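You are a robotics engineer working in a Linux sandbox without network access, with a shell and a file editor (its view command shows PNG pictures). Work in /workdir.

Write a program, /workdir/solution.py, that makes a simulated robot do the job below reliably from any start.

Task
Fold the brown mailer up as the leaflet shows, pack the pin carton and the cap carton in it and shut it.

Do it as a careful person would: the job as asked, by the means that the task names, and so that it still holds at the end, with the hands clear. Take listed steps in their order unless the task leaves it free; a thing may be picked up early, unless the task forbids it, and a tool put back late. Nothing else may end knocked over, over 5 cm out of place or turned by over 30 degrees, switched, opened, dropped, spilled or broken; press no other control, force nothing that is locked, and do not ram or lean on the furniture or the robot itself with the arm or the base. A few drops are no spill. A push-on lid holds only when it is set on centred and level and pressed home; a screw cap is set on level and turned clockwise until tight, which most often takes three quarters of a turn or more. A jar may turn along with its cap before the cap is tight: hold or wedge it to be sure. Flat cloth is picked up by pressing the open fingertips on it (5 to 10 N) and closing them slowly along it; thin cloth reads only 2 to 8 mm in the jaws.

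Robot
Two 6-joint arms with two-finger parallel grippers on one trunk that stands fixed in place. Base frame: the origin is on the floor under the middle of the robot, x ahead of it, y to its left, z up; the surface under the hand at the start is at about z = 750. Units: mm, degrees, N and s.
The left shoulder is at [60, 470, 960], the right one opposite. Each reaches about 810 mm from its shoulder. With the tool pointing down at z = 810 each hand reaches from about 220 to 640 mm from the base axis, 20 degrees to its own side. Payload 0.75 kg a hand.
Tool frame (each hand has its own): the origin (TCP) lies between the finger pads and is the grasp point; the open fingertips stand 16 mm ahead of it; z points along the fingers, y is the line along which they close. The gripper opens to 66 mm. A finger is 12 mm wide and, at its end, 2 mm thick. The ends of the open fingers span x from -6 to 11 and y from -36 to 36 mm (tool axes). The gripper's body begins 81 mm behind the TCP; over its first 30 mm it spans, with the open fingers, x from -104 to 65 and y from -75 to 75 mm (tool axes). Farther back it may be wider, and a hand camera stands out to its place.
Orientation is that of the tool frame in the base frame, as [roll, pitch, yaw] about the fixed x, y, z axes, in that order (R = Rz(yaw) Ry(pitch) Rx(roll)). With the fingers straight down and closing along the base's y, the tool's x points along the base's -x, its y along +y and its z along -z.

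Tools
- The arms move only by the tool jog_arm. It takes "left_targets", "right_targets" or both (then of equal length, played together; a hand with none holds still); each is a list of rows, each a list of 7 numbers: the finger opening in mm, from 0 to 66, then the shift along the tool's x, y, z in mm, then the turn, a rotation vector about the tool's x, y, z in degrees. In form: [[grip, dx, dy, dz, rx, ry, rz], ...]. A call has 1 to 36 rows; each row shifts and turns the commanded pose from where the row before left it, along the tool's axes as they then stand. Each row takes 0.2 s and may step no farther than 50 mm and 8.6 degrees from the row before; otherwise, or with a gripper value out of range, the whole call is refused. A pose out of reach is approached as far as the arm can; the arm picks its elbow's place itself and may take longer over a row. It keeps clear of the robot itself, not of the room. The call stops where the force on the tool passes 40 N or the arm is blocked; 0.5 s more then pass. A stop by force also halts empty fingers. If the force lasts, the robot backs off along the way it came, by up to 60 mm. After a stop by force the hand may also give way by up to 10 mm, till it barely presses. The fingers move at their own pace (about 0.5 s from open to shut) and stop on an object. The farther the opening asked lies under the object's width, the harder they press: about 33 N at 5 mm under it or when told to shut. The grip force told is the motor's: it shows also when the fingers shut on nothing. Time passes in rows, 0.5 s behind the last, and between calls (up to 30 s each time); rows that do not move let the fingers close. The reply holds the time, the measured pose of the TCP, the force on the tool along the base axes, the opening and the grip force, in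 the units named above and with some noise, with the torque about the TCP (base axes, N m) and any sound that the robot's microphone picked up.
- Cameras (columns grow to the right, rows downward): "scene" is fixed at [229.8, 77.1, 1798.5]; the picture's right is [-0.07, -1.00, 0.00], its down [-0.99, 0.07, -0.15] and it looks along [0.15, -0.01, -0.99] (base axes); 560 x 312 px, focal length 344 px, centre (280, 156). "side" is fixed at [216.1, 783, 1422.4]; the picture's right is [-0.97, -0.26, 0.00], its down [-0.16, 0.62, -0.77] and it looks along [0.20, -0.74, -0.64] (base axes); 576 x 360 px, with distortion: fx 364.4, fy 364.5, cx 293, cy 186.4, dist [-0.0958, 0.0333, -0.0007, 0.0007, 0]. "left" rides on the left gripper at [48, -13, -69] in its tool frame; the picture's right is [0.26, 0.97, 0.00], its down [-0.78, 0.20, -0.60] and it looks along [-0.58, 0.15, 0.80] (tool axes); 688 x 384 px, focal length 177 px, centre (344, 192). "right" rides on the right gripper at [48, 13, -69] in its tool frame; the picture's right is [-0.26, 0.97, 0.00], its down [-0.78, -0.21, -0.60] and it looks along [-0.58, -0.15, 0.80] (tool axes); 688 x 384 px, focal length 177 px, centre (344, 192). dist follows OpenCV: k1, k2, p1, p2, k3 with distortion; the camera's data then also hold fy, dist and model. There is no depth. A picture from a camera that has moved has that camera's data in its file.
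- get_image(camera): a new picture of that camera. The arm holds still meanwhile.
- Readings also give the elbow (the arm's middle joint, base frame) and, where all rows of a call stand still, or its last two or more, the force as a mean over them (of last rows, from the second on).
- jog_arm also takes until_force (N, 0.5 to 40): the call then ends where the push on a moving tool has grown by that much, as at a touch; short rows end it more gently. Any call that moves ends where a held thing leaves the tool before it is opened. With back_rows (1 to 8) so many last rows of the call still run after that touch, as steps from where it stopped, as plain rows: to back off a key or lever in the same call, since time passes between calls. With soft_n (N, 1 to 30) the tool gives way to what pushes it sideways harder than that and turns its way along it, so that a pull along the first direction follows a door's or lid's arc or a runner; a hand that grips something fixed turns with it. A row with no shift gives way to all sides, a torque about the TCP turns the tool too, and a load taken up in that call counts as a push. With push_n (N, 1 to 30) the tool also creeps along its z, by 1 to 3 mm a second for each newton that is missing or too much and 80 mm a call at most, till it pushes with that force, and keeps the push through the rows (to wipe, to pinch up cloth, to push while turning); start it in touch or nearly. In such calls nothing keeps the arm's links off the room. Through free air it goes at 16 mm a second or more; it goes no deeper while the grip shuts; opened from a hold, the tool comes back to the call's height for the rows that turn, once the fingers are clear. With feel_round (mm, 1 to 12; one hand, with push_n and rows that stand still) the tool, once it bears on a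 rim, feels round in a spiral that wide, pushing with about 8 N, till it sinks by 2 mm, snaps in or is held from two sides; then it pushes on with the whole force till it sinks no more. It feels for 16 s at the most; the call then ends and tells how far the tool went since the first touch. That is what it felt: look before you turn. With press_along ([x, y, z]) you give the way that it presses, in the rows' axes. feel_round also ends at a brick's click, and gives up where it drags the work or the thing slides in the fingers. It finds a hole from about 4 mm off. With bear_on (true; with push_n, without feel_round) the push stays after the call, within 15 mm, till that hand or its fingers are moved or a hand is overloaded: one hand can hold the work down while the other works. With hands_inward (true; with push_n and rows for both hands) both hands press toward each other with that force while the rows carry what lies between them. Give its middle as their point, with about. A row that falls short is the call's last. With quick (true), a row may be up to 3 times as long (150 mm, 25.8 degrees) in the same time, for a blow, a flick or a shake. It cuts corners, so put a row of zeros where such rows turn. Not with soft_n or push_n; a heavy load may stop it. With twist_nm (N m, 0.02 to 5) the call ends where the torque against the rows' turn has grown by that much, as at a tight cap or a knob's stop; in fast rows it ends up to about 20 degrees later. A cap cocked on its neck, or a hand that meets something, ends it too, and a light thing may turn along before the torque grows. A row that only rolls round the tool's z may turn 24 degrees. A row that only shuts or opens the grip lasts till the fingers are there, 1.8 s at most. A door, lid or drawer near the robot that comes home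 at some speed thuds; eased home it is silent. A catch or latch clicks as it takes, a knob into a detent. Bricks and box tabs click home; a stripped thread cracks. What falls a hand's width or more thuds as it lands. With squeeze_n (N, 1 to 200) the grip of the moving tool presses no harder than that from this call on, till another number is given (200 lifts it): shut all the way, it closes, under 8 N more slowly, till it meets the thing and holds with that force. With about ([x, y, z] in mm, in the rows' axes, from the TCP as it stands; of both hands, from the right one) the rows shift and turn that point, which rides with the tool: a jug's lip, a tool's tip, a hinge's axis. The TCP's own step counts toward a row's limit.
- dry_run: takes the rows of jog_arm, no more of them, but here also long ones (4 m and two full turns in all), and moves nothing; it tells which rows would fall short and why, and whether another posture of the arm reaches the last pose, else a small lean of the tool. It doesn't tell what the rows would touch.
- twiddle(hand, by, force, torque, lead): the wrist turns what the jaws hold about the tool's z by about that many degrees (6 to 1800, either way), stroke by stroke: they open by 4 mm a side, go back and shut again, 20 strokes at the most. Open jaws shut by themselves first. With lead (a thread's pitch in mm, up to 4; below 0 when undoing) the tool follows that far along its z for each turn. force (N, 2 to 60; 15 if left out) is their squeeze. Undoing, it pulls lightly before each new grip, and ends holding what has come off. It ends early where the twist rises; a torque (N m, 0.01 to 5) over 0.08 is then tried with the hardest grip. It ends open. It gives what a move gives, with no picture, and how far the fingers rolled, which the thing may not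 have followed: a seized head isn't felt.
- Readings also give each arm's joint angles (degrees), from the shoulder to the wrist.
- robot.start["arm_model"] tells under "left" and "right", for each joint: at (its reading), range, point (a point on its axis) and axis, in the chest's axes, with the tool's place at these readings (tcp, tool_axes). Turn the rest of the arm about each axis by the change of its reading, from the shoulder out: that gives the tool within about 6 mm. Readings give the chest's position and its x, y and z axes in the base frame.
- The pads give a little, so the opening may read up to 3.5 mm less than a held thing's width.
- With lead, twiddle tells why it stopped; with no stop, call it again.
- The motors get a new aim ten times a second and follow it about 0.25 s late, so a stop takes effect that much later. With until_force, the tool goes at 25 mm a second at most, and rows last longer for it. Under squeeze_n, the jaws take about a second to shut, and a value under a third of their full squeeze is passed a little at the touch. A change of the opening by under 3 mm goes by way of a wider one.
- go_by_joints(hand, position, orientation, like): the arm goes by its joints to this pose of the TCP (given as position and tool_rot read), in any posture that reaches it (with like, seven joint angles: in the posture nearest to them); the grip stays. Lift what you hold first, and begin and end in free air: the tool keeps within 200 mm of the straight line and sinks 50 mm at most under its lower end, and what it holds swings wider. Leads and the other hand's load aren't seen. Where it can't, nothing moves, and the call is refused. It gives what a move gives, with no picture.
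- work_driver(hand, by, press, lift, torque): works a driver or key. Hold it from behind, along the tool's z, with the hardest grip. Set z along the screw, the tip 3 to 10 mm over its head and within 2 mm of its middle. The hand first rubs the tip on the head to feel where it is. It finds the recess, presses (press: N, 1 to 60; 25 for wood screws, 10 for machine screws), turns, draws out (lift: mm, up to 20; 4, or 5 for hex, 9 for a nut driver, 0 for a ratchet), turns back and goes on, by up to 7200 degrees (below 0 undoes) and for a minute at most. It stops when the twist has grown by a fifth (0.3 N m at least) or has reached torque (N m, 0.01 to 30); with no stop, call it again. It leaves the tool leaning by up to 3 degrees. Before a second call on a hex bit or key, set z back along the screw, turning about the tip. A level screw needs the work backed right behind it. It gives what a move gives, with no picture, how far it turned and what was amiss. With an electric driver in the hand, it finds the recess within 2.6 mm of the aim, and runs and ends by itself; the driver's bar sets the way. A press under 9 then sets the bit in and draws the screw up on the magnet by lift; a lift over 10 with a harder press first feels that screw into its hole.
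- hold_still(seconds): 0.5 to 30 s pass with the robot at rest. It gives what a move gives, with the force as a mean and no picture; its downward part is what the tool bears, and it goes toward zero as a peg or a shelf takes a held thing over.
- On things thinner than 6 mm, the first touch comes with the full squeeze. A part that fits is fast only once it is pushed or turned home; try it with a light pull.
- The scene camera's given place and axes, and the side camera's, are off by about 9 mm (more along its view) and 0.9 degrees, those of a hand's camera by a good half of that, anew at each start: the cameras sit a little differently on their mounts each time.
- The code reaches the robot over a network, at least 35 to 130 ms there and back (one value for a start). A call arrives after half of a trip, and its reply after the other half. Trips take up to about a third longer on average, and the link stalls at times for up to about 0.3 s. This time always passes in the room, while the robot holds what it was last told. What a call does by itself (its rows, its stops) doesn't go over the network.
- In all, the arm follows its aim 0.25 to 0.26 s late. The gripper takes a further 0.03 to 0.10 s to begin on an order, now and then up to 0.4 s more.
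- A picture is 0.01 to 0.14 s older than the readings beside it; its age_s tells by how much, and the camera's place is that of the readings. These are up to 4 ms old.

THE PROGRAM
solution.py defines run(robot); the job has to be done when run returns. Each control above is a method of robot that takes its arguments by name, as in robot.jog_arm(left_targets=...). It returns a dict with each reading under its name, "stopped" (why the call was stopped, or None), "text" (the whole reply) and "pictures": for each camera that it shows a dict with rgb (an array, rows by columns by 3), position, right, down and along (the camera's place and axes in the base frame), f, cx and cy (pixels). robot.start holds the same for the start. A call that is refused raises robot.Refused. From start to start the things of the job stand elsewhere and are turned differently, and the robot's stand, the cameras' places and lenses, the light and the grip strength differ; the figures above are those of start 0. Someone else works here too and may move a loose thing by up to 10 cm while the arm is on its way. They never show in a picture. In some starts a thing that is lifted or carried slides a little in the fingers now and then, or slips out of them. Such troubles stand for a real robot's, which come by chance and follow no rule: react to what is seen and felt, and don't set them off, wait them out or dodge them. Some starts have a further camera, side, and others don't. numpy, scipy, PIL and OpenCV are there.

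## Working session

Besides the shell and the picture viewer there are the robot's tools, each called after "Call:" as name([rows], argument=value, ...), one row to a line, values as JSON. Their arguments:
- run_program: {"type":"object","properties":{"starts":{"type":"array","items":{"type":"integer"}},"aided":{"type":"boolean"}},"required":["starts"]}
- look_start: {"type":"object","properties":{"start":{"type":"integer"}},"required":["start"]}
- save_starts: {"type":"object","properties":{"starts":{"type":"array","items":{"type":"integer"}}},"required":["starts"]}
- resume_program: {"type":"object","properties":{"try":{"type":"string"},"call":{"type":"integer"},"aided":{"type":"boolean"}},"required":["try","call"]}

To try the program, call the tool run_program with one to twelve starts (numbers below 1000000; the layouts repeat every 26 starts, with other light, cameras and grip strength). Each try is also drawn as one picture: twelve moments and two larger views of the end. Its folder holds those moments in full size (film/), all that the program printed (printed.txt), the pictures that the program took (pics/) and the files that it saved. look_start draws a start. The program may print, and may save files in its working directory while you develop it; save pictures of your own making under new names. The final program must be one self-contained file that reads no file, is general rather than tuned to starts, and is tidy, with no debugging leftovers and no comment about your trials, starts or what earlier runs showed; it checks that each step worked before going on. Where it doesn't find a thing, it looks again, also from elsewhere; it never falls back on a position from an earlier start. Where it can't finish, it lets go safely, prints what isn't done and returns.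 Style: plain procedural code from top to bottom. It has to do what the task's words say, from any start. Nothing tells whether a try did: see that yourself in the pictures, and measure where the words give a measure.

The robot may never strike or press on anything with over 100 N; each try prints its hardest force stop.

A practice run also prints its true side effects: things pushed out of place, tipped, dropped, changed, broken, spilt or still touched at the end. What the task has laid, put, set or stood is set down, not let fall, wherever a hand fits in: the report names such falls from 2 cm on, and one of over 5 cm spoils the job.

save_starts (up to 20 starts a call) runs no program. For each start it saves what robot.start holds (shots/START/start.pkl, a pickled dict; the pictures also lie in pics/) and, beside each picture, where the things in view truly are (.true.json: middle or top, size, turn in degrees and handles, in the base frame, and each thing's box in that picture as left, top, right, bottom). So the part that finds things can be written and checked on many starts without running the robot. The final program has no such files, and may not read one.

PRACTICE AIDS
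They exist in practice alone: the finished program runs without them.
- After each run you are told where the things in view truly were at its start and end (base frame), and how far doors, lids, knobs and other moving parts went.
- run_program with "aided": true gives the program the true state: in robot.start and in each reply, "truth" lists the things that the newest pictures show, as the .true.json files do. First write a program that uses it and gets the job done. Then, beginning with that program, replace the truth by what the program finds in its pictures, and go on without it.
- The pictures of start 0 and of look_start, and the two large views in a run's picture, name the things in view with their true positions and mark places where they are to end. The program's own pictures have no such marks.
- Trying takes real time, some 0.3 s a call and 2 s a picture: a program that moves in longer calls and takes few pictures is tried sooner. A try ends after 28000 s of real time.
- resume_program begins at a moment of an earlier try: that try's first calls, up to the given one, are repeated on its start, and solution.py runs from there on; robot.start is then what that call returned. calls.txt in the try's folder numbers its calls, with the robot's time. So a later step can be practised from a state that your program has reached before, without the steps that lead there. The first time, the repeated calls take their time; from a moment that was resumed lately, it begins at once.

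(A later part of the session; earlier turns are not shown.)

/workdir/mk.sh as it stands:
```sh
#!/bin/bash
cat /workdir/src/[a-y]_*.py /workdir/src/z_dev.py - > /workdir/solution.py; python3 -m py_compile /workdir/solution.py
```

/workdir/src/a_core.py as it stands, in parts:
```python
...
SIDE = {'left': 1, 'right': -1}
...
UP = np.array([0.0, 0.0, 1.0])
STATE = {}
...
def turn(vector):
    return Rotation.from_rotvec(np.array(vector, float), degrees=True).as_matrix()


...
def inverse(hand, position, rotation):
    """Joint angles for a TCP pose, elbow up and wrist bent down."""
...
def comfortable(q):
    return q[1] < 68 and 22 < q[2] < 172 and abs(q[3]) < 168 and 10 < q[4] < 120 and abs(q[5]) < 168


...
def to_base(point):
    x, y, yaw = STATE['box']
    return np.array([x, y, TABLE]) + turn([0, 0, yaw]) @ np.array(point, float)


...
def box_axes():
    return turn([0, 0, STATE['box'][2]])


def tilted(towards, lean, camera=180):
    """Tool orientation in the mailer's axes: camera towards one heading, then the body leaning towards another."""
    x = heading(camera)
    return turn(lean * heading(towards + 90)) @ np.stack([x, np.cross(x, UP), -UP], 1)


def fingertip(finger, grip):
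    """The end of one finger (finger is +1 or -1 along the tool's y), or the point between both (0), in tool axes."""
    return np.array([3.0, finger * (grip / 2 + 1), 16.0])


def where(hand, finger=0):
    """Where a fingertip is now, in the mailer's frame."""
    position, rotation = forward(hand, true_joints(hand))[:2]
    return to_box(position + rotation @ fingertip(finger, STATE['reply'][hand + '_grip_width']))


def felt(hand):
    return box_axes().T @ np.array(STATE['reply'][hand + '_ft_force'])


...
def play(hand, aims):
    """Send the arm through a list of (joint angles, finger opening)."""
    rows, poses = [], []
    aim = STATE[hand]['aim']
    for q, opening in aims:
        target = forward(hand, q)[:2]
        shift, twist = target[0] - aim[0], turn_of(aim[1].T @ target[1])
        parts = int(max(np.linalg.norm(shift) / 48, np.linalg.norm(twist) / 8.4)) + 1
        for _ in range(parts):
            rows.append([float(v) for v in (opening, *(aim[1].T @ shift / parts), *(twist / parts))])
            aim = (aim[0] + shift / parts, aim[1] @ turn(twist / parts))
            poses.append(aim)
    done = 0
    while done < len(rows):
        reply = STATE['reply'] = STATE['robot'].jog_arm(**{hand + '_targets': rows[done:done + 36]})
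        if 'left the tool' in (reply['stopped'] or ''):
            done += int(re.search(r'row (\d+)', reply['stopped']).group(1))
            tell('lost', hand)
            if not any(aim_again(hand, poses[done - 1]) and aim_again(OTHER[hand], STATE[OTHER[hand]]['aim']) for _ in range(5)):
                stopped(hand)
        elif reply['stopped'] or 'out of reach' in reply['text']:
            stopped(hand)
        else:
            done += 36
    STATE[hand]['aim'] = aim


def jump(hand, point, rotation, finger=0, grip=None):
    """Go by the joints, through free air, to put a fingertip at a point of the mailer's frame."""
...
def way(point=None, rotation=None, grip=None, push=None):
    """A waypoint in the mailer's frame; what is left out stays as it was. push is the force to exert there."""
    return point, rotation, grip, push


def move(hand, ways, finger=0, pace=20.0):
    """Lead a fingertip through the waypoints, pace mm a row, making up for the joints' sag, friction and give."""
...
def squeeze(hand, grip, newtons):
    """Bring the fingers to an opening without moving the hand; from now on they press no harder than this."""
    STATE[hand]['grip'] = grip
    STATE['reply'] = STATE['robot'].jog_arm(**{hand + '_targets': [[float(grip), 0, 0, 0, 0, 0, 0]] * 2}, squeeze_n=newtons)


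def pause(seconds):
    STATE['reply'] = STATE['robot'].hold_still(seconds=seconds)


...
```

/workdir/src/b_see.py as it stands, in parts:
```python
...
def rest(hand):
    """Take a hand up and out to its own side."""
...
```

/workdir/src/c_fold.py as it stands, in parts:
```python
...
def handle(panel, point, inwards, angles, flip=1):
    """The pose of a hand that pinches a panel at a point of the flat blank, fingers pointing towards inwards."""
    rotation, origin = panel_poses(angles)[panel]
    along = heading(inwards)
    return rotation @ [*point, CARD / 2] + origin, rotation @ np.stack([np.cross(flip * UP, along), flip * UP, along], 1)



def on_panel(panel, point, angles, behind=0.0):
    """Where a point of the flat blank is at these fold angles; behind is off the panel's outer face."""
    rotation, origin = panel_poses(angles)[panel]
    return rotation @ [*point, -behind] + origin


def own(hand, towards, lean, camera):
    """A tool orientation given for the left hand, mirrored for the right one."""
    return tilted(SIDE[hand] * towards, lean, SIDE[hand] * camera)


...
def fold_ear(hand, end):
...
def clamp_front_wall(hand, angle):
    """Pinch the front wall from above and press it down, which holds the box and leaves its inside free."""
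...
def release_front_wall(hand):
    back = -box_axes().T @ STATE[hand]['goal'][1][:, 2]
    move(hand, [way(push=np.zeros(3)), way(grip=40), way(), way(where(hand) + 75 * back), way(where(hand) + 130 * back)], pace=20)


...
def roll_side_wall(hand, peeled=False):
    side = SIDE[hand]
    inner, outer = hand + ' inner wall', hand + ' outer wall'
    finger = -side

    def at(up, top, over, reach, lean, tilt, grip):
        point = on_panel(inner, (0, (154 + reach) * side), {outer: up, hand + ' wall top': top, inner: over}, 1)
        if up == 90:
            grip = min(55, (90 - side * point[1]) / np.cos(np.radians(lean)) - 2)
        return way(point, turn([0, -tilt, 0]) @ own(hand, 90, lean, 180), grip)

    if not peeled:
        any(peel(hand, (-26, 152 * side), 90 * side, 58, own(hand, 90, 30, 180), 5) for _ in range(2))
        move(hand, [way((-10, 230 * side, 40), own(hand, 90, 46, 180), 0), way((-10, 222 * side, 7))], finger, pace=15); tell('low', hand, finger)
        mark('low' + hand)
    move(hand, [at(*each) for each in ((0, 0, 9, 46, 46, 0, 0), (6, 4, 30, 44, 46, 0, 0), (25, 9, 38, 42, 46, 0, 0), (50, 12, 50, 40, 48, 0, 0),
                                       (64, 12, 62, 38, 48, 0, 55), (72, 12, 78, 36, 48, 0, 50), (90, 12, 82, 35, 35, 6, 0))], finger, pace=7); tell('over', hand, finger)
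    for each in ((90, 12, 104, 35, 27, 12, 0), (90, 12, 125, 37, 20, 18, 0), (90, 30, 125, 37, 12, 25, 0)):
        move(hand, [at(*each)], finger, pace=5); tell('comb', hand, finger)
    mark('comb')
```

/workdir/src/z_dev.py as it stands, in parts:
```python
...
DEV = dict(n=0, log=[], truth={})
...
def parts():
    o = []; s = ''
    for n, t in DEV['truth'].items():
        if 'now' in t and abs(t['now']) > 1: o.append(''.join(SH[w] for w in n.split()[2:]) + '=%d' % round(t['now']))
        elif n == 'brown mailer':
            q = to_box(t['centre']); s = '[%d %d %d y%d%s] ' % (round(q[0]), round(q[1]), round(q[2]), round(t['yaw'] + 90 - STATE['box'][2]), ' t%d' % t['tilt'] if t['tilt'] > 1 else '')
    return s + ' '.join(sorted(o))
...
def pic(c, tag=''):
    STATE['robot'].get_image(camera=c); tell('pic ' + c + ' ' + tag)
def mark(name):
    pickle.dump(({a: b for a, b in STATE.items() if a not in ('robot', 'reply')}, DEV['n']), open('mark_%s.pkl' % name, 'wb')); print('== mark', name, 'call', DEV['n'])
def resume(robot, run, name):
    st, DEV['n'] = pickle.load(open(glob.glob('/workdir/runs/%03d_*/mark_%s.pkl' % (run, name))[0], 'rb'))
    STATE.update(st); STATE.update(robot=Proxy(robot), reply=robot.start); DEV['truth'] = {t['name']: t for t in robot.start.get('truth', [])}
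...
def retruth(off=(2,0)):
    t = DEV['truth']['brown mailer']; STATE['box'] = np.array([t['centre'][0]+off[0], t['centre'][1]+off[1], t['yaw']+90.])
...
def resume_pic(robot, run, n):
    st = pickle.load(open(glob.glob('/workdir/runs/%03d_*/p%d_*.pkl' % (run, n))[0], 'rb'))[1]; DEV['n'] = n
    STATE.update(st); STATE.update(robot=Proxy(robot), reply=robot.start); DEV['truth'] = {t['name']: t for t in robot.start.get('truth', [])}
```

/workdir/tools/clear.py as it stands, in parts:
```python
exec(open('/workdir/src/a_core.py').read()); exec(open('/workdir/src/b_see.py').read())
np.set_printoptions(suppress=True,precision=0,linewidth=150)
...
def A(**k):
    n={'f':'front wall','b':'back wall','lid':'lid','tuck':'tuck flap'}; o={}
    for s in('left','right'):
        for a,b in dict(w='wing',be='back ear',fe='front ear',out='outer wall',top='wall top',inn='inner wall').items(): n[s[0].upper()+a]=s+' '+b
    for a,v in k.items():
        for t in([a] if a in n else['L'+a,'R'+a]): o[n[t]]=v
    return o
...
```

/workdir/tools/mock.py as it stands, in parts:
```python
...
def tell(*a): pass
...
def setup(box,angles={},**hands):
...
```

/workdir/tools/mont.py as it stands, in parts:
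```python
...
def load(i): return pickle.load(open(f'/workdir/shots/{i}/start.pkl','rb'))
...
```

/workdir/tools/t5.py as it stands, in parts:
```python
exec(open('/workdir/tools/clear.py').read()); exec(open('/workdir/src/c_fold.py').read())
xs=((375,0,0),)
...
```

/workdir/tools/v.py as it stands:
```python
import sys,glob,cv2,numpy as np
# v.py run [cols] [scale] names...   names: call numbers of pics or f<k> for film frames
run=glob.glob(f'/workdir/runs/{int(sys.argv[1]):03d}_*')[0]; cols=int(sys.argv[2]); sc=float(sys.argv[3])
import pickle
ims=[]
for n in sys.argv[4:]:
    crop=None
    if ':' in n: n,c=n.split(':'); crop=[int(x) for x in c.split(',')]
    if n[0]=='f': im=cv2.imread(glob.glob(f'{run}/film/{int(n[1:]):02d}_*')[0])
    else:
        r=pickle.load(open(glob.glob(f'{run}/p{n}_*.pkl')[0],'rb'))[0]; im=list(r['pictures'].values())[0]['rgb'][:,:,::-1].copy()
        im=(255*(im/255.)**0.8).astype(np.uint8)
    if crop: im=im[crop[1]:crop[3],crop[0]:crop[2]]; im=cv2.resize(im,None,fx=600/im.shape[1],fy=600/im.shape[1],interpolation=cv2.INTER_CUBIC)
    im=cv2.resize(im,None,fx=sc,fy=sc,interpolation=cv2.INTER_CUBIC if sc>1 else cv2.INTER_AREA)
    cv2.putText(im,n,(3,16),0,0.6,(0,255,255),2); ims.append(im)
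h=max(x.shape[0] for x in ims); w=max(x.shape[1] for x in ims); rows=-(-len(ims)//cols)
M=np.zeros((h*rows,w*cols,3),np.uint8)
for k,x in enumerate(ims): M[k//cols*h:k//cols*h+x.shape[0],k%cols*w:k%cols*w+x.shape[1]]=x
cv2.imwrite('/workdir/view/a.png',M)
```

View /workdir/view/a.png

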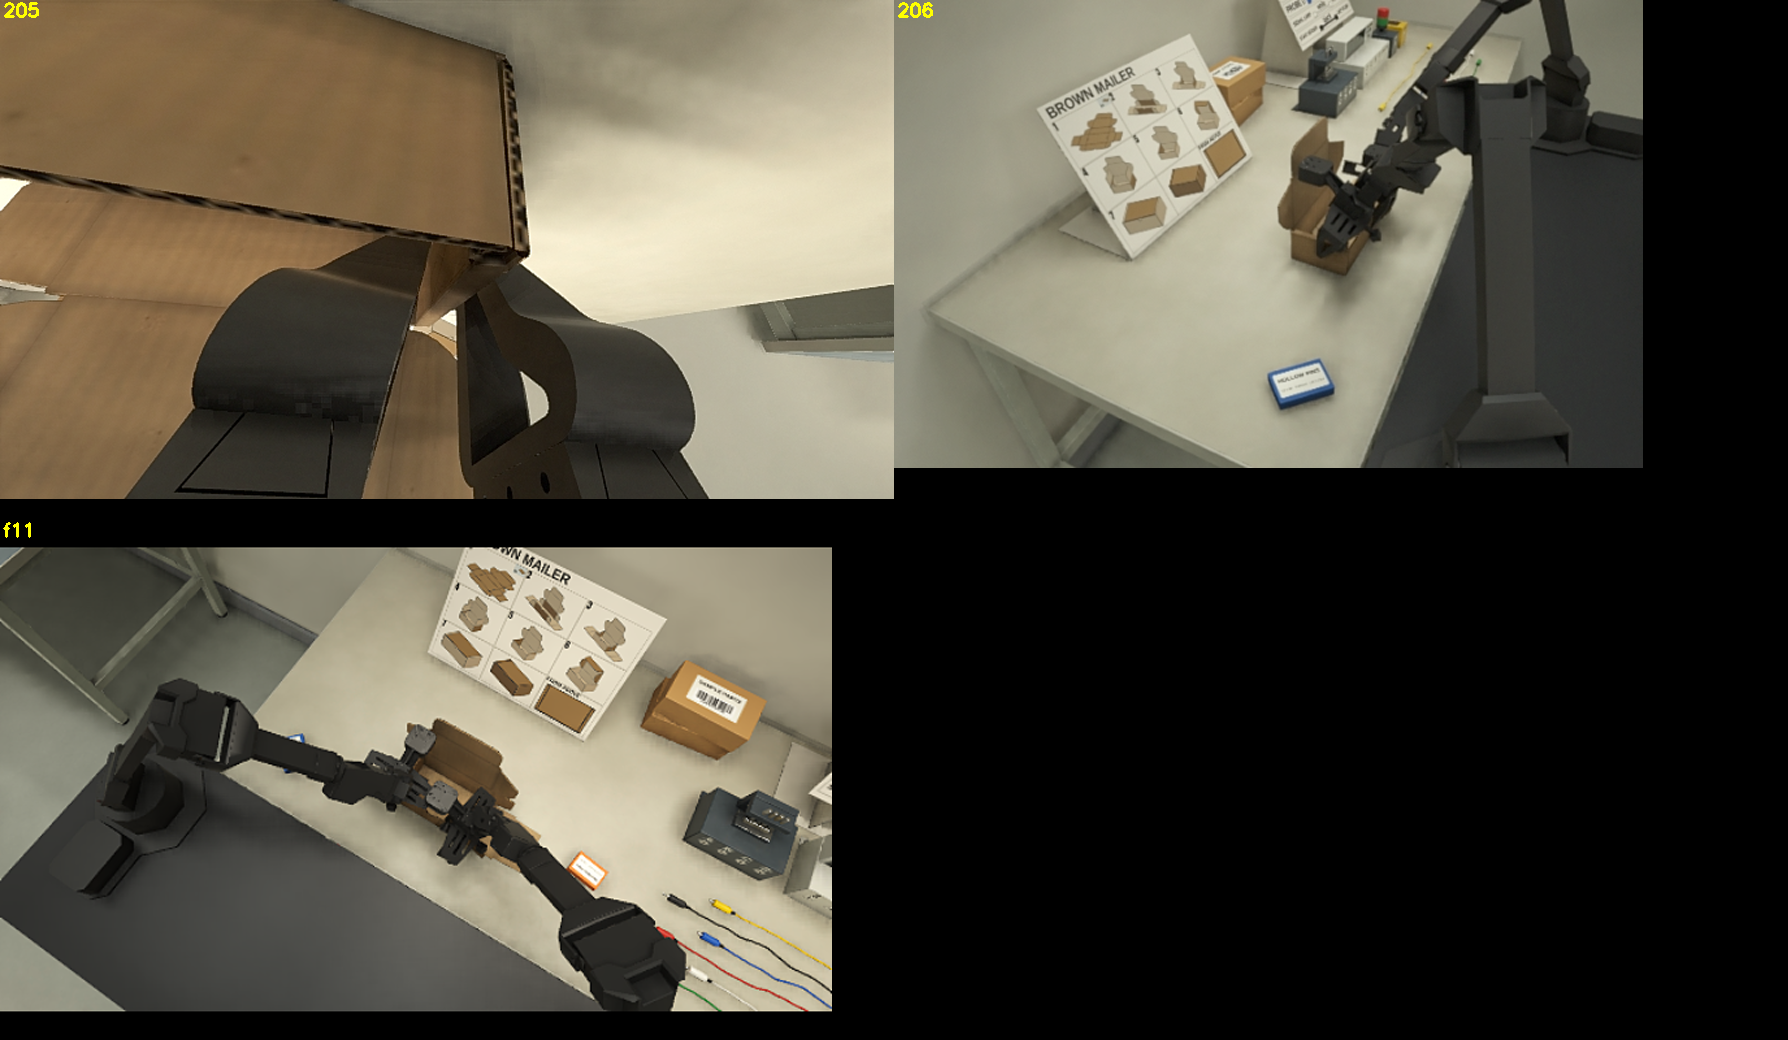

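```bash
cd /workdir; python3 - <<'E'
import re
s=open('src/c_fold.py').read()
s=s.replace("""    mark('comb')
""","""    lock_side_wall(hand)


def lock_side_wall(hand):
    \"\"\"Pinch the doubled wall and rock the hand: outwards lifts the tab over the floor, inwards presses it into its slot.\"\"\"
    side = SIDE[hand]

    def at(lean, width, grip=0, height=24):
        return way((0, side * (89.5 - width / 2), height), turn([-side * lean, 0, 0]) @ turn([0, -28, 0]) @ tilted(0, 0), grip)

    move(hand, [at(6, 28, 28, 26), at(0, 24, 24)], pace=5)
    squeeze(hand, 0, 200); tell('pinch', hand)
    STATE['clicked'] = False
    for out, back in ((5, -7), (10, -10), (14, -13)):
        move(hand, [at(out, 13)], pace=3); tell('out', hand)
        if opening(hand) < 14:
            move(hand, [at(0, 10), at(back, 10)], pace=3); tell('in', hand)
        if STATE['clicked']:
            break
    move(hand, [at(0, 10), at(0, 10, 30), at(0, 10, 30, 75), way((-25, side * 130, 130), grip=30)], pace=15); tell('locked', hand)
    STATE['angles'].update({hand + ' outer wall': 90, hand + ' wall top': 85, hand + ' inner wall': 95})
    return STATE['clicked']
""")
open('src/c_fold.py','w').write(s)
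s=open('src/a_core.py').read()
s=s.replace("""        if 'left the tool' in (reply""","""        STATE['clicked'] = STATE.get('clicked') or 'heard: click' in reply['text']
        if 'left the tool' in (reply""")
s=s.replace("""def felt(hand):""","""def opening(hand):
    return STATE['reply'][hand + '_grip_width']


def felt(hand):""")
open('src/a_core.py','w').write(s)
E
python3 - <<'E'
import pickle,glob,json
r=pickle.load(open(glob.glob('/workdir/runs/053_*/p205_*.pkl')[0],'rb'))
print(r[0].keys()); print(r[1]['angles'], r[1]['box'])
for t in json.load(open(glob.glob('/workdir/shots/5/pics/*scene.true.json')[0])) if True else []:
    if isinstance(t,dict) and ('carton' in t['name'] or 'inside' in t['name'] or t['name']=='brown mailer'): print(t)
L=pickle.load(open(glob.glob('/workdir/runs/053_*/log.pkl')[0],'rb'))
print([k for k in L[9][3].keys()], L[9][3].get('heard'), L[9][3].get('sound'))
E
nproc
./mk.sh <<'E'
def trial(robot):
    resume_pic(robot,53,206)
    h='left'
    R=turn([0,-28,0]) @ tilted(0,0)
    move(h,[way((0,85,24),R,30),way((0,85,75)),way((-25,130,130))],pace=15); tell('out',h)
    STATE['angles'].update({'left outer wall': 90, 'left wall top': 85, 'left inner wall': 95})
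    release_front_wall('right'); rest('right'); retruth(); tell('free')
    clamp_front_wall('left',89)
    STATE['angles']['back wall']=86
    fold_ear('right','back'); fold_ear('right','front'); mark('ears')
    jump('right',(-22,-260,110),own('right',90,33,180))
    roll_side_wall('right')
    rest('right'); release_front_wall('left'); rest('left'); retruth(); tell('built'); mark('built')
    pic('scene')
E
```

```text
dict_keys(['stopped', 'text', 'taken', 'truth', 'pictures'])
{'back wall': 85, 'right wing': 12, 'front wall': 86, 'left back ear': 84, 'left front ear': 84} [383.  -2.  -2.]
['stopped', 't', 'left_position', 'left_tool_rot', 'left_ft_force', 'left_torque', 'left_grip_width', 'left_gripper_force', 'left_joint angles', 'left_elbow', 'right_position', 'right_tool_rot', 'right_ft_force', 'right_torque', 'right_grip_width', 'right_gripper_force', 'right_joint angles', 'right_elbow', "left joints allow a turn about the tool's z of", 'chest position', 'chest axes', 'heard', 'truth'] click None
2
```

Call:
resume_program(try="053_start5", call=206, aided=true)

```text
start 5: the program ran to its end; ended at 879 s after 59 calls; force stops 0; side effects: none; picture: runs/054_start5/film.png
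truly, at the start (base frame, mm): brown mailer middle [347.0, 13.0, 751.0], turned -97.0 degrees; pin carton middle [307.0, 330.0, 758.0], turned -135.0 degrees; brown mailer inside top [351.0, 13.0, 753.0], turned -97.0 degrees; cap carton middle [402.0, -326.0, 759.0], turned 80.0 degrees; brown mailer right inner wall middle [324.0, -168.0, 751.0], turned to -0.0 degrees (shut 90.0, open 0.0); brown mailer right wall top middle [328.0, -136.0, 751.0], turned to -0.0 degrees (shut 90.0, open 0.0); brown mailer left outer wall middle [363.0, 130.0, 751.0], turned to -0.0 degrees (shut 90.0, open 0.0); brown mailer right back ear middle [412.0, -103.0, 751.0], turned to 0.0 degrees (shut 90.0, open 0.0); brown mailer left front ear middle [282.0, 130.0, 751.0], turned to -0.0 degrees (shut 90.0, open 0.0); brown mailer right outer wall middle [332.0, -104.0, 751.0], turned to -0.0 degrees (shut 90.0, open 0.0); brown mailer left wall top middle [367.0, 163.0, 751.0], turned to -0.0 degrees (shut 90.0, open 0.0); brown mailer left inner wall middle [371.0, 195.0, 751.0], turned to -0.0 degrees (shut 90.0, open 0.0); brown mailer left back ear middle [440.0, 110.0, 751.0], turned to 0.0 degrees (shut 90.0, open 0.0); brown mailer right lid wing middle [494.0, -105.0, 751.0], turned to 0.0 degrees (shut 90.0, open 0.0); brown mailer front wall middle [267.0, 24.0, 751.0], turned to 0.0 degrees (shut 90.0, open 0.0); brown mailer right front ear middle [255.0, -83.0, 751.0], turned to -0.0 degrees (shut 90.0, open 0.0)
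truly, at the end (base frame, mm): brown mailer middle [385.0, -1.0, 751.0], turned -92.0 degrees; pin carton middle [307.0, 330.0, 758.0], turned -135.0 degrees; brown mailer inside top [389.0, -1.0, 753.0], turned -92.0 degrees; cap carton middle [413.0, -312.0, 759.0], turned 79.0 degrees; brown mailer right lid wing middle [441.0, -102.0, 860.0], turned to 13.5 degrees (shut 90.0, open 0.0); green plug middle [295.0, -505.0, 757.0], turned -90.0 degrees; red plug middle [367.0, -505.0, 757.0], turned -90.0 degrees; brown mailer left lid wing middle [454.0, 94.0, 860.0], turned to 1.0 degrees (shut 90.0, open 0.0); brown mailer right wall top middle [382.0, -86.0, 812.0], turned to 74.0 degrees (shut 90.0, open 0.0); black plug middle [439.0, -503.0, 757.0], turned -90.0 degrees; brown mailer left wall top middle [389.0, 84.0, 811.0], turned to 81.8 degrees (shut 90.0, open 0.0); brown mailer right outer wall middle [381.0, -90.0, 781.0], turned to 89.7 degrees (shut 90.0, open 0.0); brown mailer left front ear middle [359.0, 85.0, 780.0], turned to 89.4 degrees (shut 90.0, open 0.0); brown mailer right inner wall middle [382.0, -83.0, 784.0], turned to 105.1 degrees (shut 90.0, open 0.0); brown mailer left outer wall middle [389.0, 87.0, 781.0], turned to 89.5 degrees (shut 90.0, open 0.0); brown mailer right back ear middle [414.0, -88.0, 782.0], turned to 89.4 degrees (shut 90.0, open 0.0)
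truly, parts that move: brown mailer right inner wall turns from 90 (shut) to 0 (open) degrees: -0 at the start, -0.2 to 120.3 on the way, 105.1 at the end; brown mailer right wall top turns from 90 (shut) to 0 (open) degrees: -0 at the start, -0.1 to 89.7 on the way, 74 at the end; brown mailer left outer wall turns from 90 (shut) to 0 (open) degrees: -0 at the start, -0 to 90.4 on the way, 89.5 at the end; brown mailer right back ear turns from 90 (shut) to 0 (open) degrees: 0 at the start, -10.5 to 146.9 on the way, 89.4 at the end; brown mailer left front ear turns from 90 (shut) to 0 (open) degrees: -0 at the start, -0 to 89.9 on the way, 89.4 at the end; brown mailer right outer wall turns from 90 (shut) to 0 (open) degrees: -0 at the start, -0 to 90.5 on the way, 89.7 at the end; brown mailer left wall top turns from 90 (shut) to 0 (open) degrees: -0 at the start, -0 to 98.5 on the way, 81.8 at the end; brown mailer left inner wall turns from 90 (shut) to 0 (open) degrees: -0 at the start, -0 to 120.5 on the way, 97.4 at the end
2 y-2] Lfe=89 Lin=97 Lout=90 Ltop=82 Rbe=87 Rfe=84 Rout=3 b=86 f=89
242 lift r(-33 -199 1) e(-7.0 6.2 -2.0) F(1 -2 0) [-3 3 2 y-2] Lfe=89 Lin=97 Lout=90 Ltop=82 Rbe=87 Rfe=84 Rout=7 b=86 f=89
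243 peel 6.3 r(-34 -179 40) e(-7.5 6.1 -3.0) F(-0 -1 -2) [-3 3 2 y-2] Lfe=89 Lin=97 Lout=90 Ltop=82 Rbe=87 Rfe=84 Rin=8 Rlidw=14 Rout=21 Rtop=9 b=86 f=89
245 set r(-25 -213 45) e(1.3 0.3 -1.2) F(1 1 -1) [-3 3 2 y-2] Lfe=89 Lin=97 Lout=90 Ltop=82 Rbe=87 Rfe=84 Rlidw=14 Rout=6 b=86 f=89
246 low r(-11 -223 7) e(-0.9 -1.2 -0.4) F(-2 -1 1) [-3 3 2 y-2] Lfe=89 Lin=97 Lout=90 Ltop=82 Rbe=87 Rfe=84 Rout=6 b=86 f=89
== mark lowright call 246
248 over r(3 -54 69) e(3.0 -1.8 1.9) F(-1 -1 2) [-1 5 1 y-1] Lfe=89 Lin=97 Lout=90 Ltop=82 Rbe=89 Rfe=90 Rin=15 Rlidw=14 Rout=90 Rtop=66 b=82 f=88
249 comb r(3 -54 57) e(2.7 0.2 2.9) F(1 -0 3) [-1 5 2 y-1] Lfe=89 Lin=97 Lout=90 Ltop=82 Rbe=89 Rfe=89 Rin=20 Rlidw=14 Rout=89 Rtop=88 b=82 f=88
250 comb r(2 -56 46) e(1.9 3.7 4.5) F(0 1 3) g33.2 [-1 5 1 y-1] Lfe=89 Lin=97 Lout=90 Ltop=82 Rbe=89 Rfe=89 Rin=43 Rlidw=14 Rout=88 Rtop=89 b=83 f=88
251 lost r(3 -75 35) e(2.3 4.0 3.4) F(0 2 0) g24.9 [-1 4 2 y-1] Lfe=89 Lin=97 Lout=90 Ltop=82 Rbe=89 Rfe=89 Rin=63 Rlidw=14 Rout=89 Rtop=88 b=83 f=88
254 comb r(2 -68 36) e(1.6 -0.7 2.8) F(0 -1 0) [-1 3 2 y-3] Lfe=89 Lin=97 Lout=90 Ltop=82 Rbe=90 Rfe=89 Rin=72 Rlidw=14 Rout=89 Rtop=90 b=83 f=88
256 pinch r(2 -80 27) e(1.8 -2.9 3.4) F(-1 -4 2) g8.2 [0 4 1 y-2] Lfe=89 Lin=97 Lout=90 Ltop=82 Rbe=90 Rfe=90 Rin=112 Rlidw=14 Rout=90 Rtop=68 b=83 f=88
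257 out r(2 -80 28) e(1.7 2.9 3.9) F(2 4 1) g8.8 [0 4 2 y-2] Lfe=89 Lin=97 Lout=90 Ltop=82 Rbe=90 Rfe=90 Rin=117 Rlidw=14 Rout=90 Rtop=63 b=83 f=88
258 in r(1 -81 27) e(1.1 3.3 3.4) F(1 2 1) g9.4 [0 4 2 y-2] Lfe=89 Lin=97 Lout=90 Ltop=82 Rbe=90 Rfe=90 Rin=104 Rlidw=14 Rout=90 Rtop=76 b=83 f=88
259 out r(1 -80 28) e(1.3 3.4 4.3) F(1 4 1) g10.9 [0 4 2 y-2] Lfe=89 Lin=97 Lout=90 Ltop=82 Rbe=90 Rfe=90 Rin=120 Rlidw=14 Rout=90 Rtop=57 b=83 f=88
   # 260 heard: click
260 in r(1 -82 27) e(1.1 2.7 2.9) F(1 1 -0) g10.2 [0 4 2 y-2] Lfe=89 Lin=97 Lout=90 Ltop=82 Rbe=90 Rfe=90 Rin=98 Rlidw=14 Rout=90 Rtop=82 b=83 f=88
261 locked r(-24 -131 129) e(1.3 -1.3 -1.2) F(1 -0 -0) [0 4 2 y-2] Lfe=89 Lin=97 Lout=90 Ltop=82 Rbe=89 Rfe=90 Rin=105 Rlidw=14 Rout=90 Rtop=74 b=83 f=88
264 built [-2 0 1 y0] Lfe=89 Lout=90 Ltop=82 Rbe=89 Rfe=90 Rin=105 Rlidw=14 Rout=90 Rtop=74
== mark built call 264
265 pic scene  [-2 0 1 y0] Lfe=89 Lout=90 Ltop=82 Rbe=89 Rfe=90 Rin=105 Rlidw=14 Rout=90 Rtop=74
```

```bash
cd /workdir
python3 tools/mock.py <<'E'
setup((383,0,0))
for hand,side in SIDE.items():
  if hand=='right': continue
  for flip in (1,-1):
    for inw in (90,110,130):
        s=''
        for lid,t in ((0,0),(0,60),(0,115),(40,95)):
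            p,R=handle('tuck flap',(238,58*side),-inw*side,A(b=85,lid=lid,tuck=t),flip)
            q=inverse(hand,to_base(p)-box_axes()@R@fingertip(0,0),box_axes()@R); s+=('' if comfortable(q) else 'BAD')+str(q[1:])
        print(hand,flip,inw,s)
for cam in (90,-90):
    for (p,l) in (((-12,0,112),0),((-25,0,85),35),((-30,0,68),45)):
        R=tilted(180,l,cam); q=inverse('left',to_base(p)-R@fingertip(0,0),R); print(cam,l,q)
E
```

```text
left 1 90 [  39.   99. -110.   72.  -44.][  38.  104. -113.   73.   20.][  41.  104. -114.   74.   78.][  40.  116. -121.   77.  110.]
left 1 110 [ 31.  95. -88.  58. -64.][  26.  116. -128.   52.   27.][  40.  116. -143.   77.   95.][  47.  121. -147.   93.  121.]
left 1 130 [ 29.  85. -57.  55. -93.][  18.  120. -157.   28.   45.]BAD[  43.  120. -175.   85.  104.]BAD[  55.  119. -174.  108.  122.]
left -1 90 [  38.   99. -110.   72.  135.][  37.  105. -113.   73. -159.][  41.  105. -114.   74. -101.][  41.  116. -121.   78.  -69.]
left -1 110 [ 31.  95. -87.  58. 115.][  25.  116. -128.   51. -153.][  40.  116. -144.   78.  -85.][  47.  121. -147.   93.  -58.]
left -1 130 [ 29.  84. -56.  55.  85.][  18.  119. -158.   27. -134.]BAD[  43.  120. -176.   85.  -76.]BAD[  55.  118. -175.  108.  -58.]
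90 0 [-57.  50.  46.   0.  84.  33.]
90 35 [-70.  40.  78.  40.  56.  -1.]
90 45 [-73.  42.  82.  55.  55. -17.]
-90 0 [ -56.   48.   49.    0.   83. -146.]
-90 35 [-70.  39.  80.  41.  55. 178.]
-90 45 [-73.  41.  84.  56.  55. 163.]
```

```bash
cd /workdir; cat > src/e_shut.py <<'E'

# ---------------------------------------------------------------- shutting

def tuck_handle(hand, angles):
    side = SIDE[hand]
    return handle('tuck flap', (238, 54 * side), -90 * side, {**STATE['angles'], **angles}, side)


def pinch_tuck(hand):
    """Take the tuck flap by its end and bear down on it, which steadies both the lid and the box."""
    point, rotation = tuck_handle(hand, {})
    jump(hand, point - 130 * rotation[:, 2], rotation, grip=56)
    move(hand, [way(point)], pace=20)
    move(hand, [way(grip=12), way(grip=0), way(), way()], pace=10); tell('pinch', hand)
    move(hand, [way(push=-6 * UP)]); tell('press', hand)


def release_tuck(hand):
    back = -box_axes().T @ STATE[hand]['goal'][1][:, 2]
    move(hand, [way(push=np.zeros(3)), way(grip=20), way(), way(where(hand) + 40 * back), way(where(hand) + 130 * back)], pace=20)


def fold_wing(hand):
    panel, side = hand + ' wing', SIDE[hand]

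    def at(angle, behind=4, out=0):
        radius = np.interp(angle, [30, 90, 150], [34, 28, 36])
        point = on_panel(panel, (170, side * (76.9 + radius)), {**STATE['angles'], panel: angle}, behind)
        return way(point + [0, side * out, 0], own(hand, np.interp(angle, [0, 110], [72, 104]), 66, 180), 0)

    jump(hand, *at(0, 30, 110)[:2], grip=0)
    move(hand, [at(0, 30), at(0, 8)], pace=25)
    for first in (0, 56, 104):
        move(hand, [at(angle) for angle in range(first, min(first + 57, 153), 8)], pace=7); tell('%d' % (first + 56), hand)
    pause(7)
    move(hand, [at(125, 6), at(105, 7), at(85, 8), at(76, 12, 12), at(76, 12, 110)], pace=12); tell(panel, hand)
    STATE['angles'][panel] = 86


def bend_tuck(hand, *stages):
    """Lead the pinched tuck flap through (lid angle, tuck angle) stages."""
    for lid, tuck in stages:
        first = np.array([STATE['angles'].get('lid', 0), STATE['angles'].get('tuck flap', 0)])
        move(hand, [way(*tuck_handle(hand, {'lid': a, 'tuck flap': b})) for a, b in np.linspace(first, [lid, tuck], 11)[1:]], pace=9)
        STATE['angles'].update({'lid': lid, 'tuck flap': tuck}); tell('tuck %d %d' % (lid, tuck), hand)


def straddle(hand, lid, tuck, spare=0, reach=32):
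    """The waypoint at which one fingertip lies on the lid and the other on the tuck flap."""
    angles = {**STATE['angles'], 'lid': lid, 'tuck flap': tuck}
    rear, front = on_panel('lid', (210 - reach, 0), angles), on_panel('tuck flap', (210 + reach, 0), angles)
    lean = np.degrees(np.arctan2(rear[2] - front[2], rear[0] - front[0]))
    return way((rear + front) / 2, own(hand, 180, lean, 90), min(66, np.linalg.norm(rear - front) + spare))
E
python3 tools/mock.py <<'E'
setup((383,0,0),A(f=88,b=83,fe=90,be=90,out=90,top=80,inn=100))
SKIP={'tuck flap'}
pinch_tuck('left')
SKIP={'right wing'}
fold_wing('right')
SKIP={'tuck flap'}
bend_tuck('left',(0,115),(0,62)); release_tuck('left')
pinch_tuck('right')
SKIP={'left wing'}
fold_wing('left')
SKIP={'tuck flap'}
bend_tuck('right',(47,95))
SKIP=set()
p,R,g,_=straddle('left',47,95,20)
jump('left',p+[0,150,110],R,grip=g); move('left',[way(p+60*UP),way(p)])
E
```

```text
bend_tuck:44 l move f/Lwing 0@15
bend_tuck:44 l move f/Lwing 0@0
pinch_tuck:13 r move t/Rwing 0@5; f/Rwing 0@6
pinch_tuck:14 r move f/Rwing 0@0; t/Rwing 3@0
pinch_tuck:15 r move f/Rwing 7@0
bend_tuck:44 r move f/Rwing 1@8; t/Rwing 7@8
 l move q3=24 t/lid 6@10; t/tuck flap 6@10
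```

```bash
cd /workdir; python3 - <<'E'
s=open('src/e_shut.py').read()
s=s.replace("(238, 54 * side), -90 * side","(244, 57 * side), -100 * side")
s=s.replace("""    return way((rear + front) / 2, own(hand, 180, lean, 90), min(66, np.linalg.norm(rear - front) + spare))""",
"""    rotation = turn([0, -lean, 0]) @ own(hand, 90, 25, 90)
    return way((rear + front) / 2, rotation, min(66, np.linalg.norm(rear - front) + spare))""")
open('src/e_shut.py','w').write(s)
E
python3 tools/mock.py <<'E'
setup((383,0,0),A(f=88,b=83,fe=90,be=90,out=90,top=80,inn=100))
SKIP={'tuck flap'}
pinch_tuck('left')
SKIP={'right wing'}
fold_wing('right')
SKIP={'tuck flap'}
pinch_tuck('right')
release_tuck('left')
SKIP={'left wing'}
fold_wing('left')
SKIP={'tuck flap'}
bend_tuck('right',(50,85))
SKIP=set()
p,R,g,_=straddle('left',50,85,20)
print(p,g)
jump('left',p+[0,150,70],R,grip=g); move('left',[way(p+[0,25,55]),way(p)])
for l,t in ((50,85),(50,100),(55,122),(65,122),(73,122),(80,100)):
    w=straddle('left',l,t); print(l,t,w[0],round(w[2])); STATE['angles'].update(A(lid=l,tuck=t)); SKIP={'lid','tuck flap'}; move('left',[w])
E
```

```text
[-11.   0. 112.] 66
 l move t/lid 3@10; t/tuck flap 3@10
50 85 [-11.   0. 112.] 49
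50 100 [ -8.   0. 109.] 43
55 122 [ -6.   0. 101.] 33
65 122 [-13.   0.  89.] 33
73 122 [-16.   0.  78.] 33
80 100 [-24.   0.  69.] 43
 l move f/front wall 7@0; t/front wall 0@0
```

```bash
cd /workdir; ./mk.sh <<'E'
def trial(robot):
    resume(robot,54,'built')
    STATE['angles'].update({'back wall':83,'lid':1,'right wing':13})
    pinch_tuck('left')
    fold_wing('right')
    pinch_tuck('right')
    release_tuck('left')
    fold_wing('left'); mark('wings')
    bend_tuck('right',(50,85))
    p,R,g,_=straddle('left',50,85,20)
    jump('left',p+[0,150,70],R,grip=g); move('left',[way(p+[0,25,55]),way(p)],pace=15); tell('over','left'); mark('over')
    move('left',[straddle('left',50,85,-2),way()],pace=5); tell('touch','left')
    release_tuck('right'); tell('alone','left')
    for l,t in ((50,100),(55,122),(65,122),(74,122)):
        move('left',[straddle('left',l,t)],pace=4); tell('%d %d'%(l,t),'left')
    pic('side')
    fin=1 if (box_axes().T@STATE['left']['goal'][1])[0,1]>0 else -1
    def at(l,lean,g,push=None): return way(on_panel('lid',(178,0),{**STATE['angles'],'lid':l}),turn([0,-lean,0])@own('left',90,25,90),g,push)
    move('left',[at(78,10,60)],fin,pace=4); tell('open','left',fin)
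    move('left',[at(88,0,66)],fin,pace=4); tell('88','left',fin)
    move('left',[at(97,-5,66,-6*UP)],fin,pace=3); tell('97','left',fin)
    pause(8); tell('held','left',fin)
    move('left',[way(push=np.zeros(3)),way(where('left',fin)+20*UP)],fin,pace=2); tell('lift','left',fin)
    move('left',[way(where('left',fin)+80*UP)],fin); rest('left'); tell('end'); pic('side')
E
```

```text
(no output)
```

Call:
resume_program(try="054_start5", call=264, aided=true)

```text
start 5: the program ran to its end; ended at 1012 s after 43 calls; force stops 0; side effects: none; picture: runs/055_start5/film.png
truly, at the start (base frame, mm): brown mailer middle [347.0, 13.0, 751.0], turned -97.0 degrees; pin carton middle [307.0, 330.0, 758.0], turned -135.0 degrees; brown mailer inside top [351.0, 13.0, 753.0], turned -97.0 degrees; cap carton middle [402.0, -326.0, 759.0], turned 80.0 degrees; brown mailer right inner wall middle [324.0, -168.0, 751.0], turned to -0.0 degrees (shut 90.0, open 0.0); brown mailer right wall top middle [328.0, -136.0, 751.0], turned to -0.0 degrees (shut 90.0, open 0.0); brown mailer left outer wall middle [363.0, 130.0, 751.0], turned to -0.0 degrees (shut 90.0, open 0.0); brown mailer right back ear middle [412.0, -103.0, 751.0], turned to 0.0 degrees (shut 90.0, open 0.0); brown mailer left front ear middle [282.0, 130.0, 751.0], turned to -0.0 degrees (shut 90.0, open 0.0); brown mailer right outer wall middle [332.0, -104.0, 751.0], turned to -0.0 degrees (shut 90.0, open 0.0); brown mailer left wall top middle [367.0, 163.0, 751.0], turned to -0.0 degrees (shut 90.0, open 0.0); brown mailer left inner wall middle [371.0, 195.0, 751.0], turned to -0.0 degrees (shut 90.0, open 0.0); brown mailer left back ear middle [440.0, 110.0, 751.0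], turned to 0.0 degrees (shut 90.0, open 0.0); brown mailer right lid wing middle [494.0, -105.0, 751.0], turned to 0.0 degrees (shut 90.0, open 0.0); brown mailer front wall middle [267.0, 24.0, 751.0], turned to 0.0 degrees (shut 90.0, open 0.0); brown mailer right front ear middle [255.0, -83.0, 751.0], turned to -0.0 degrees (shut 90.0, open 0.0)
truly, at the end (base frame, mm): brown mailer middle [352.0, 100.0, 751.0], turned -56.0 degrees; pin carton middle [307.0, 330.0, 758.0], turned -135.0 degrees; brown mailer inside top [355.0, 103.0, 753.0], turned -56.0 degrees; cap carton middle [413.0, -313.0, 759.0], turned 78.0 degrees; brown mailer left lid wing middle [329.0, 204.0, 856.0], turned to 1.3 degrees (shut 90.0, open 0.0); brown mailer left wall top middle [304.0, 171.0, 811.0], turned to 81.8 degrees (shut 90.0, open 0.0); brown mailer left back ear middle [332.0, 189.0, 782.0], turned to 89.7 degrees (shut 90.0, open 0.0); brown mailer lid middle [385.0, 122.0, 856.0], turned to 31.5 degrees (shut 90.0, open 0.0); brown mailer tuck flap middle [346.0, 97.0, 901.0], turned to 66.1 degrees (shut 90.0, open 0.0); brown mailer left outer wall middle [303.0, 174.0, 781.0], turned to 89.5 degrees (shut 90.0, open 0.0); brown mailer left inner wall middle [307.0, 168.0, 783.0], turned to 97.5 degrees (shut 90.0, open 0.0); brown mailer right wall top middle [399.0, 30.0, 812.0], turned to 73.7 degrees (shut 90.0, open 0.0); brown mailer right outer wall middle [401.0, 27.0, 781.0], turned to 89.7 degrees (shut 90.0, open 0.0); brown mailer right inner wall middle [397.0, 33.0, 784.0], turned to 105.4 degrees (shut 90.0, open 0.0); brown mailer left front ear middle [279.0, 154.0, 780.0], turned to 89.4 degrees (shut 90.0, open 0.0); brown mailer right lid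 wing middle [436.0, 38.0, 854.0], turned to 11.9 degrees (shut 90.0, open 0.0)
truly, parts that move: brown mailer right inner wall turns from 90 (shut) to 0 (open) degrees: -0 at the start, -0.3 to 120.2 on the way, 105.4 at the end; brown mailer right wall top turns from 90 (shut) to 0 (open) degrees: -0 at the start, -0 to 73.7 on the way, 73.7 at the end; brown mailer left outer wall turns from 90 (shut) to 0 (open) degrees: -0 at the start, -0 to 90.4 on the way, 89.5 at the end; brown mailer right back ear turns from 90 (shut) to 0 (open) degrees: 0 at the start, -10.5 to 149.9 on the way, 89.4 at the end; brown mailer left front ear turns from 90 (shut) to 0 (open) degrees: -0 at the start, -0 to 89.9 on the way, 89.4 at the end; brown mailer right outer wall turns from 90 (shut) to 0 (open) degrees: -0 at the start, -0 to 90.5 on the way, 89.7 at the end; brown mailer left wall top turns from 90 (shut) to 0 (open) degrees: -0 at the start, -0 to 82.7 on the way, 81.8 at the end; brown mailer left inner wall turns from 90 (shut) to 0 (open) degrees: -0 at the start, -0 to 97.8 on the way, 97.5 at the end
=97 Llidw=1 Ltop=82 Rbe=90 Rfe=90 Rin=106 Rlidw=11 Rout=90 b=82 f=88 lid=63 tuck=107
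290 over l(-12 2 112) e(-0.9 2.4 0.4) F(-2 2 0) [-53 2 28 y3 t32] Lin=97 Llidw=1 Ltop=82 Rbe=90 Rfe=90 Rin=106 Rlidw=11 Rout=90 b=82 f=88 lid=63 tuck=107
== mark over call 290
291 lost l(-15 -1 115) e(-3.8 -0.7 2.5) F(-1 2 -1) g49.9 [-49 2 28 y1 t31] Lin=97 Llidw=1 Ltop=82 Rbe=89 Rfe=90 Rin=106 Rlidw=12 Rout=90 b=82 f=88 lid=62 tuck=107
293 touch l(-14 -1 115) e(-3.0 -1.0 2.5) F(-3 1 1) [-48 2 28 y1 t32] Lin=97 Llidw=1 Ltop=82 Rbe=89 Rfe=90 Rin=106 Rlidw=11 Rout=90 b=82 f=88 lid=63 tuck=107
294 alone l(-14 -1 115) e(-2.7 -1.3 3.0) F(-2 2 2) [-47 3 25 y0 t27] Lfe=89 Lin=97 Llidw=1 Lout=90 Ltop=82 Rfe=90 Rin=105 Rlidw=12 b=82 f=88 lid=58 tuck=110
295 50 100 l(-8 -2 114) e(0.0 -1.8 5.3) F(1 0 1) [-46 3 26 y0 t28] Lfe=89 Lin=97 Llidw=1 Lout=90 Ltop=82 Rfe=90 Rin=105 Rlidw=12 b=82 f=88 lid=56 tuck=120
296 55 122 l(-5 -3 108) e(1.4 -2.7 7.5) F(-1 -1 2) [-44 2 27 y0 t30] Lfe=89 Lin=97 Llidw=1 Lout=90 Ltop=82 Rfe=90 Rin=105 Rlidw=12 b=82 f=88 lid=61 tuck=135
297 65 122 l(-11 -4 98) e(2.0 -3.5 9.4) F(-0 -0 4) [-45 1 25 y0 t28] Lfe=89 Lin=97 Llidw=1 Lout=90 Ltop=82 Rfe=90 Rin=105 Rlidw=8 b=82 f=88 lid=67 tuck=141
298 74 122 l(-15 -4 85) e(1.1 -3.6 7.8) F(-0 -1 2) [-48 1 18 y0 t19] Lfe=89 Lin=97 Llidw=1 Lout=90 Ltop=82 Rin=105 Rlidw=10 Rout=90 b=82 f=88 lid=65 tuck=144
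299 pic side  [-48 1 18 y0 t19] Lfe=89 Lin=97 Llidw=1 Lout=90 Ltop=82 Rin=105 Rlidw=10 Rout=90 b=82 f=88 lid=64 tuck=144
300 open l(-0 0 87) e(4.5 0.4 4.2) F(1 -1 -1) [-58 1 3 y0] Lin=97 Llidw=1 Lout=90 Ltop=82 Rbe=89 Rin=105 Rlidw=12 Rout=90 b=82 f=88 lid=28 tuck=92
301 88 l(1 -0 83) e(8.6 -0.3 11.1) F(1 1 6) [-59 2 4 y0 t3] Lin=97 Llidw=1 Lout=90 Ltop=82 Rbe=89 Rin=105 Rlidw=12 Rout=90 b=82 f=88 lid=26 tuck=85
302 97 l(9 -0 80) e(18.0 -0.5 19.4) F(4 -1 14) [-60 3 12 y-1 t12] Lin=97 Llidw=1 Lout=90 Ltop=82 Rbe=89 Rin=105 Rlidw=12 Rout=90 b=82 f=88 lid=32 tuck=85
303 held l(9 0 80) e(17.8 0.5 18.5) F(7 -2 14) [-62 3 14 y-1 t14] Lin=97 Llidw=1 Lout=90 Ltop=82 Rbe=89 Rin=105 Rlidw=12 Rout=90 b=82 f=88 lid=34 tuck=85
304 lift l(9 2 99) e(-0.1 1.7 -0.5) F(1 -0 -0) [-68 4 15 y1 t15] Lin=98 Llidw=1 Lout=90 Ltop=82 Rbe=89 Rin=105 Rlidw=12 Rout=90 b=82 f=88 lid=29 tuck=77
   # 306 heard: thud
306 end [-39 100 1 y36] Lfe=89 Lin=98 Llidw=1 Lout=90 Ltop=82 Rbe=89 Rfe=90 Rin=105 Rlidw=12 Rout=90 lid=32 tuck=66
307 pic side  [-39 100 1 y36] Lbe=90 Lfe=89 Lin=98 Llidw=1 Lout=90 Ltop=82 Rfe=90 Rin=105 Rlidw=12 Rout=90 lid=32 tuck=66
```

```bash
cd /workdir; python3 - <<'E'
s=open('src/z_dev.py').read()
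s=s.replace("""        if 'now' in t and abs(t['now']) > 1: o.append(""","""        if 'now' in t and abs(t['now']) > 1 and not any(w in n for w in DEV.get('hide', ())): o.append(""")
open('src/z_dev.py','w').write(s)
E
head -30 runs/055_start5/printed.txt | sed -E 's/ (Lfe|Lbe|Rfe|Rbe|Lin|Rin|Lout|Rout|Ltop|Rtop)=-?[0-9]+//g'; python3 tools/v.py 55 2 1.2 299 f11
```

```text
267 pinch l(73 57 192) e(-0.1 0.0 -1.1) F(0 0 0) g1.7 [-1 1 2 y0] Rlidw=14 b=83 f=88
268 press l(70 57 192) e(-3.0 0.3 -1.0) F(1 -3 9) g1.7 [-2 2 2 y-1] Rlidw=14 b=83 f=88 lid=2
271 56 r(48 -105 120) e(6.5 -5.7 -1.9) F(5 -1 -2) [-5 4 2 y-3] Rlidw=32 b=83 lid=1
272 112 r(47 -83 120) e(12.8 -12.3 -2.5) F(3 -3 -1) [-13 11 2 y-8] Rlidw=32 b=83 f=88
273 160 r(60 -66 116) e(16.4 -18.5 -4.8) F(-0 -9 2) [-15 21 6 y-7 t5] Rlidw=39 b=83 f=88 lid=1 tuck=4
275 right wing r(42 -209 120) e(2.0 -1.6 -1.8) F(3 0 -1) [-25 22 5 y-11 t4] Rlidw=18 b=83 tuck=5
278 pinch r(72 -58 192) e(-0.3 -1.1 -0.7) F(-2 0 -0) g1.7 [-22 8 8 y-1 t8] Rlidw=17 b=83 lid=2 tuck=8
279 press r(72 -58 192) e(-0.6 -1.4 -1.0) F(2 4 8) g1.7 [-22 8 9 y-1 t9] Rlidw=17 b=83 lid=3 tuck=8
283 56 l(49 105 121) e(6.8 6.3 -0.0) F(4 1 -1) [-32 1 12 y4 t10] Llidw=11 Rlidw=17 b=83 lid=3 tuck=8
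284 112 l(46 80 122) e(11.1 9.7 0.1) F(2 2 -1) [-44 -10 13 y11 t11] Llidw=10 Rlidw=17 b=83 lid=3 tuck=6
285 160 l(52 58 120) e(8.8 10.1 -1.4) F(1 3 -1) [-47 -14 13 y12 t11] Llidw=5 Rlidw=17 b=83 lid=3 tuck=7
287 left wing l(41 208 121) e(1.7 1.5 -0.7) F(1 -0 -1) [-55 -8 17 y6 t18] Llidw=2 Rlidw=17 b=83 lid=4 tuck=14
== mark wings call 287
288 tuck 50 85 r(-32 -61 113) e(4.2 -4.3 1.7) F(-1 -4 9) g2.0 [-53 1 28 y4 t32] Llidw=1 Rlidw=11 b=82 f=88 lid=63 tuck=107
290 over l(-12 2 112) e(-0.9 2.4 0.4) F(-2 2 0) [-53 2 28 y3 t32] Llidw=1 Rlidw=11 b=82 f=88 lid=63 tuck=107
== mark over call 290
291 lost l(-15 -1 115) e(-3.8 -0.7 2.5) F(-1 2 -1) g49.9 [-49 2 28 y1 t31] Llidw=1 Rlidw=12 b=82 f=88 lid=62 tuck=107
293 touch l(-14 -1 115) e(-3.0 -1.0 2.5) F(-3 1 1) [-48 2 28 y1 t32] Llidw=1 Rlidw=11 b=82 f=88 lid=63 tuck=107
294 alone l(-14 -1 115) e(-2.7 -1.3 3.0) F(-2 2 2) [-47 3 25 y0 t27] Llidw=1 Rlidw=12 b=82 f=88 lid=58 tuck=110
295 50 100 l(-8 -2 114) e(0.0 -1.8 5.3) F(1 0 1) [-46 3 26 y0 t28] Llidw=1 Rlidw=12 b=82 f=88 lid=56 tuck=120
296 55 122 l(-5 -3 108) e(1.4 -2.7 7.5) F(-1 -1 2) [-44 2 27 y0 t30] Llidw=1 Rlidw=12 b=82 f=88 lid=61 tuck=135
297 65 122 l(-11 -4 98) e(2.0 -3.5 9.4) F(-0 -0 4) [-45 1 25 y0 t28] Llidw=1 Rlidw=8 b=82 f=88 lid=67 tuck=141
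298 74 122 l(-15 -4 85) e(1.1 -3.6 7.8) F(-0 -1 2) [-48 1 18 y0 t19] Llidw=1 Rlidw=10 b=82 f=88 lid=65 tuck=144
299 pic side  [-48 1 18 y0 t19] Llidw=1 Rlidw=10 b=82 f=88 lid=64 tuck=144
300 open l(-0 0 87) e(4.5 0.4 4.2) F(1 -1 -1) [-58 1 3 y0] Llidw=1 Rlidw=12 b=82 f=88 lid=28 tuck=92
301 88 l(1 -0 83) e(8.6 -0.3 11.1) F(1 1 6) [-59 2 4 y0 t3] Llidw=1 Rlidw=12 b=82 f=88 lid=26 tuck=85
302 97 l(9 -0 80) e(18.0 -0.5 19.4) F(4 -1 14) [-60 3 12 y-1 t12] Llidw=1 Rlidw=12 b=82 f=88 lid=32 tuck=85
303 held l(9 0 80) e(17.8 0.5 18.5) F(7 -2 14) [-62 3 14 y-1 t14] Llidw=1 Rlidw=12 b=82 f=88 lid=34 tuck=85
304 lift l(9 2 99) e(-0.1 1.7 -0.5) F(1 -0 -0) [-68 4 15 y1 t15] Llidw=1 Rlidw=12 b=82 f=88 lid=29 tuck=77
   # 306 heard: thud
```

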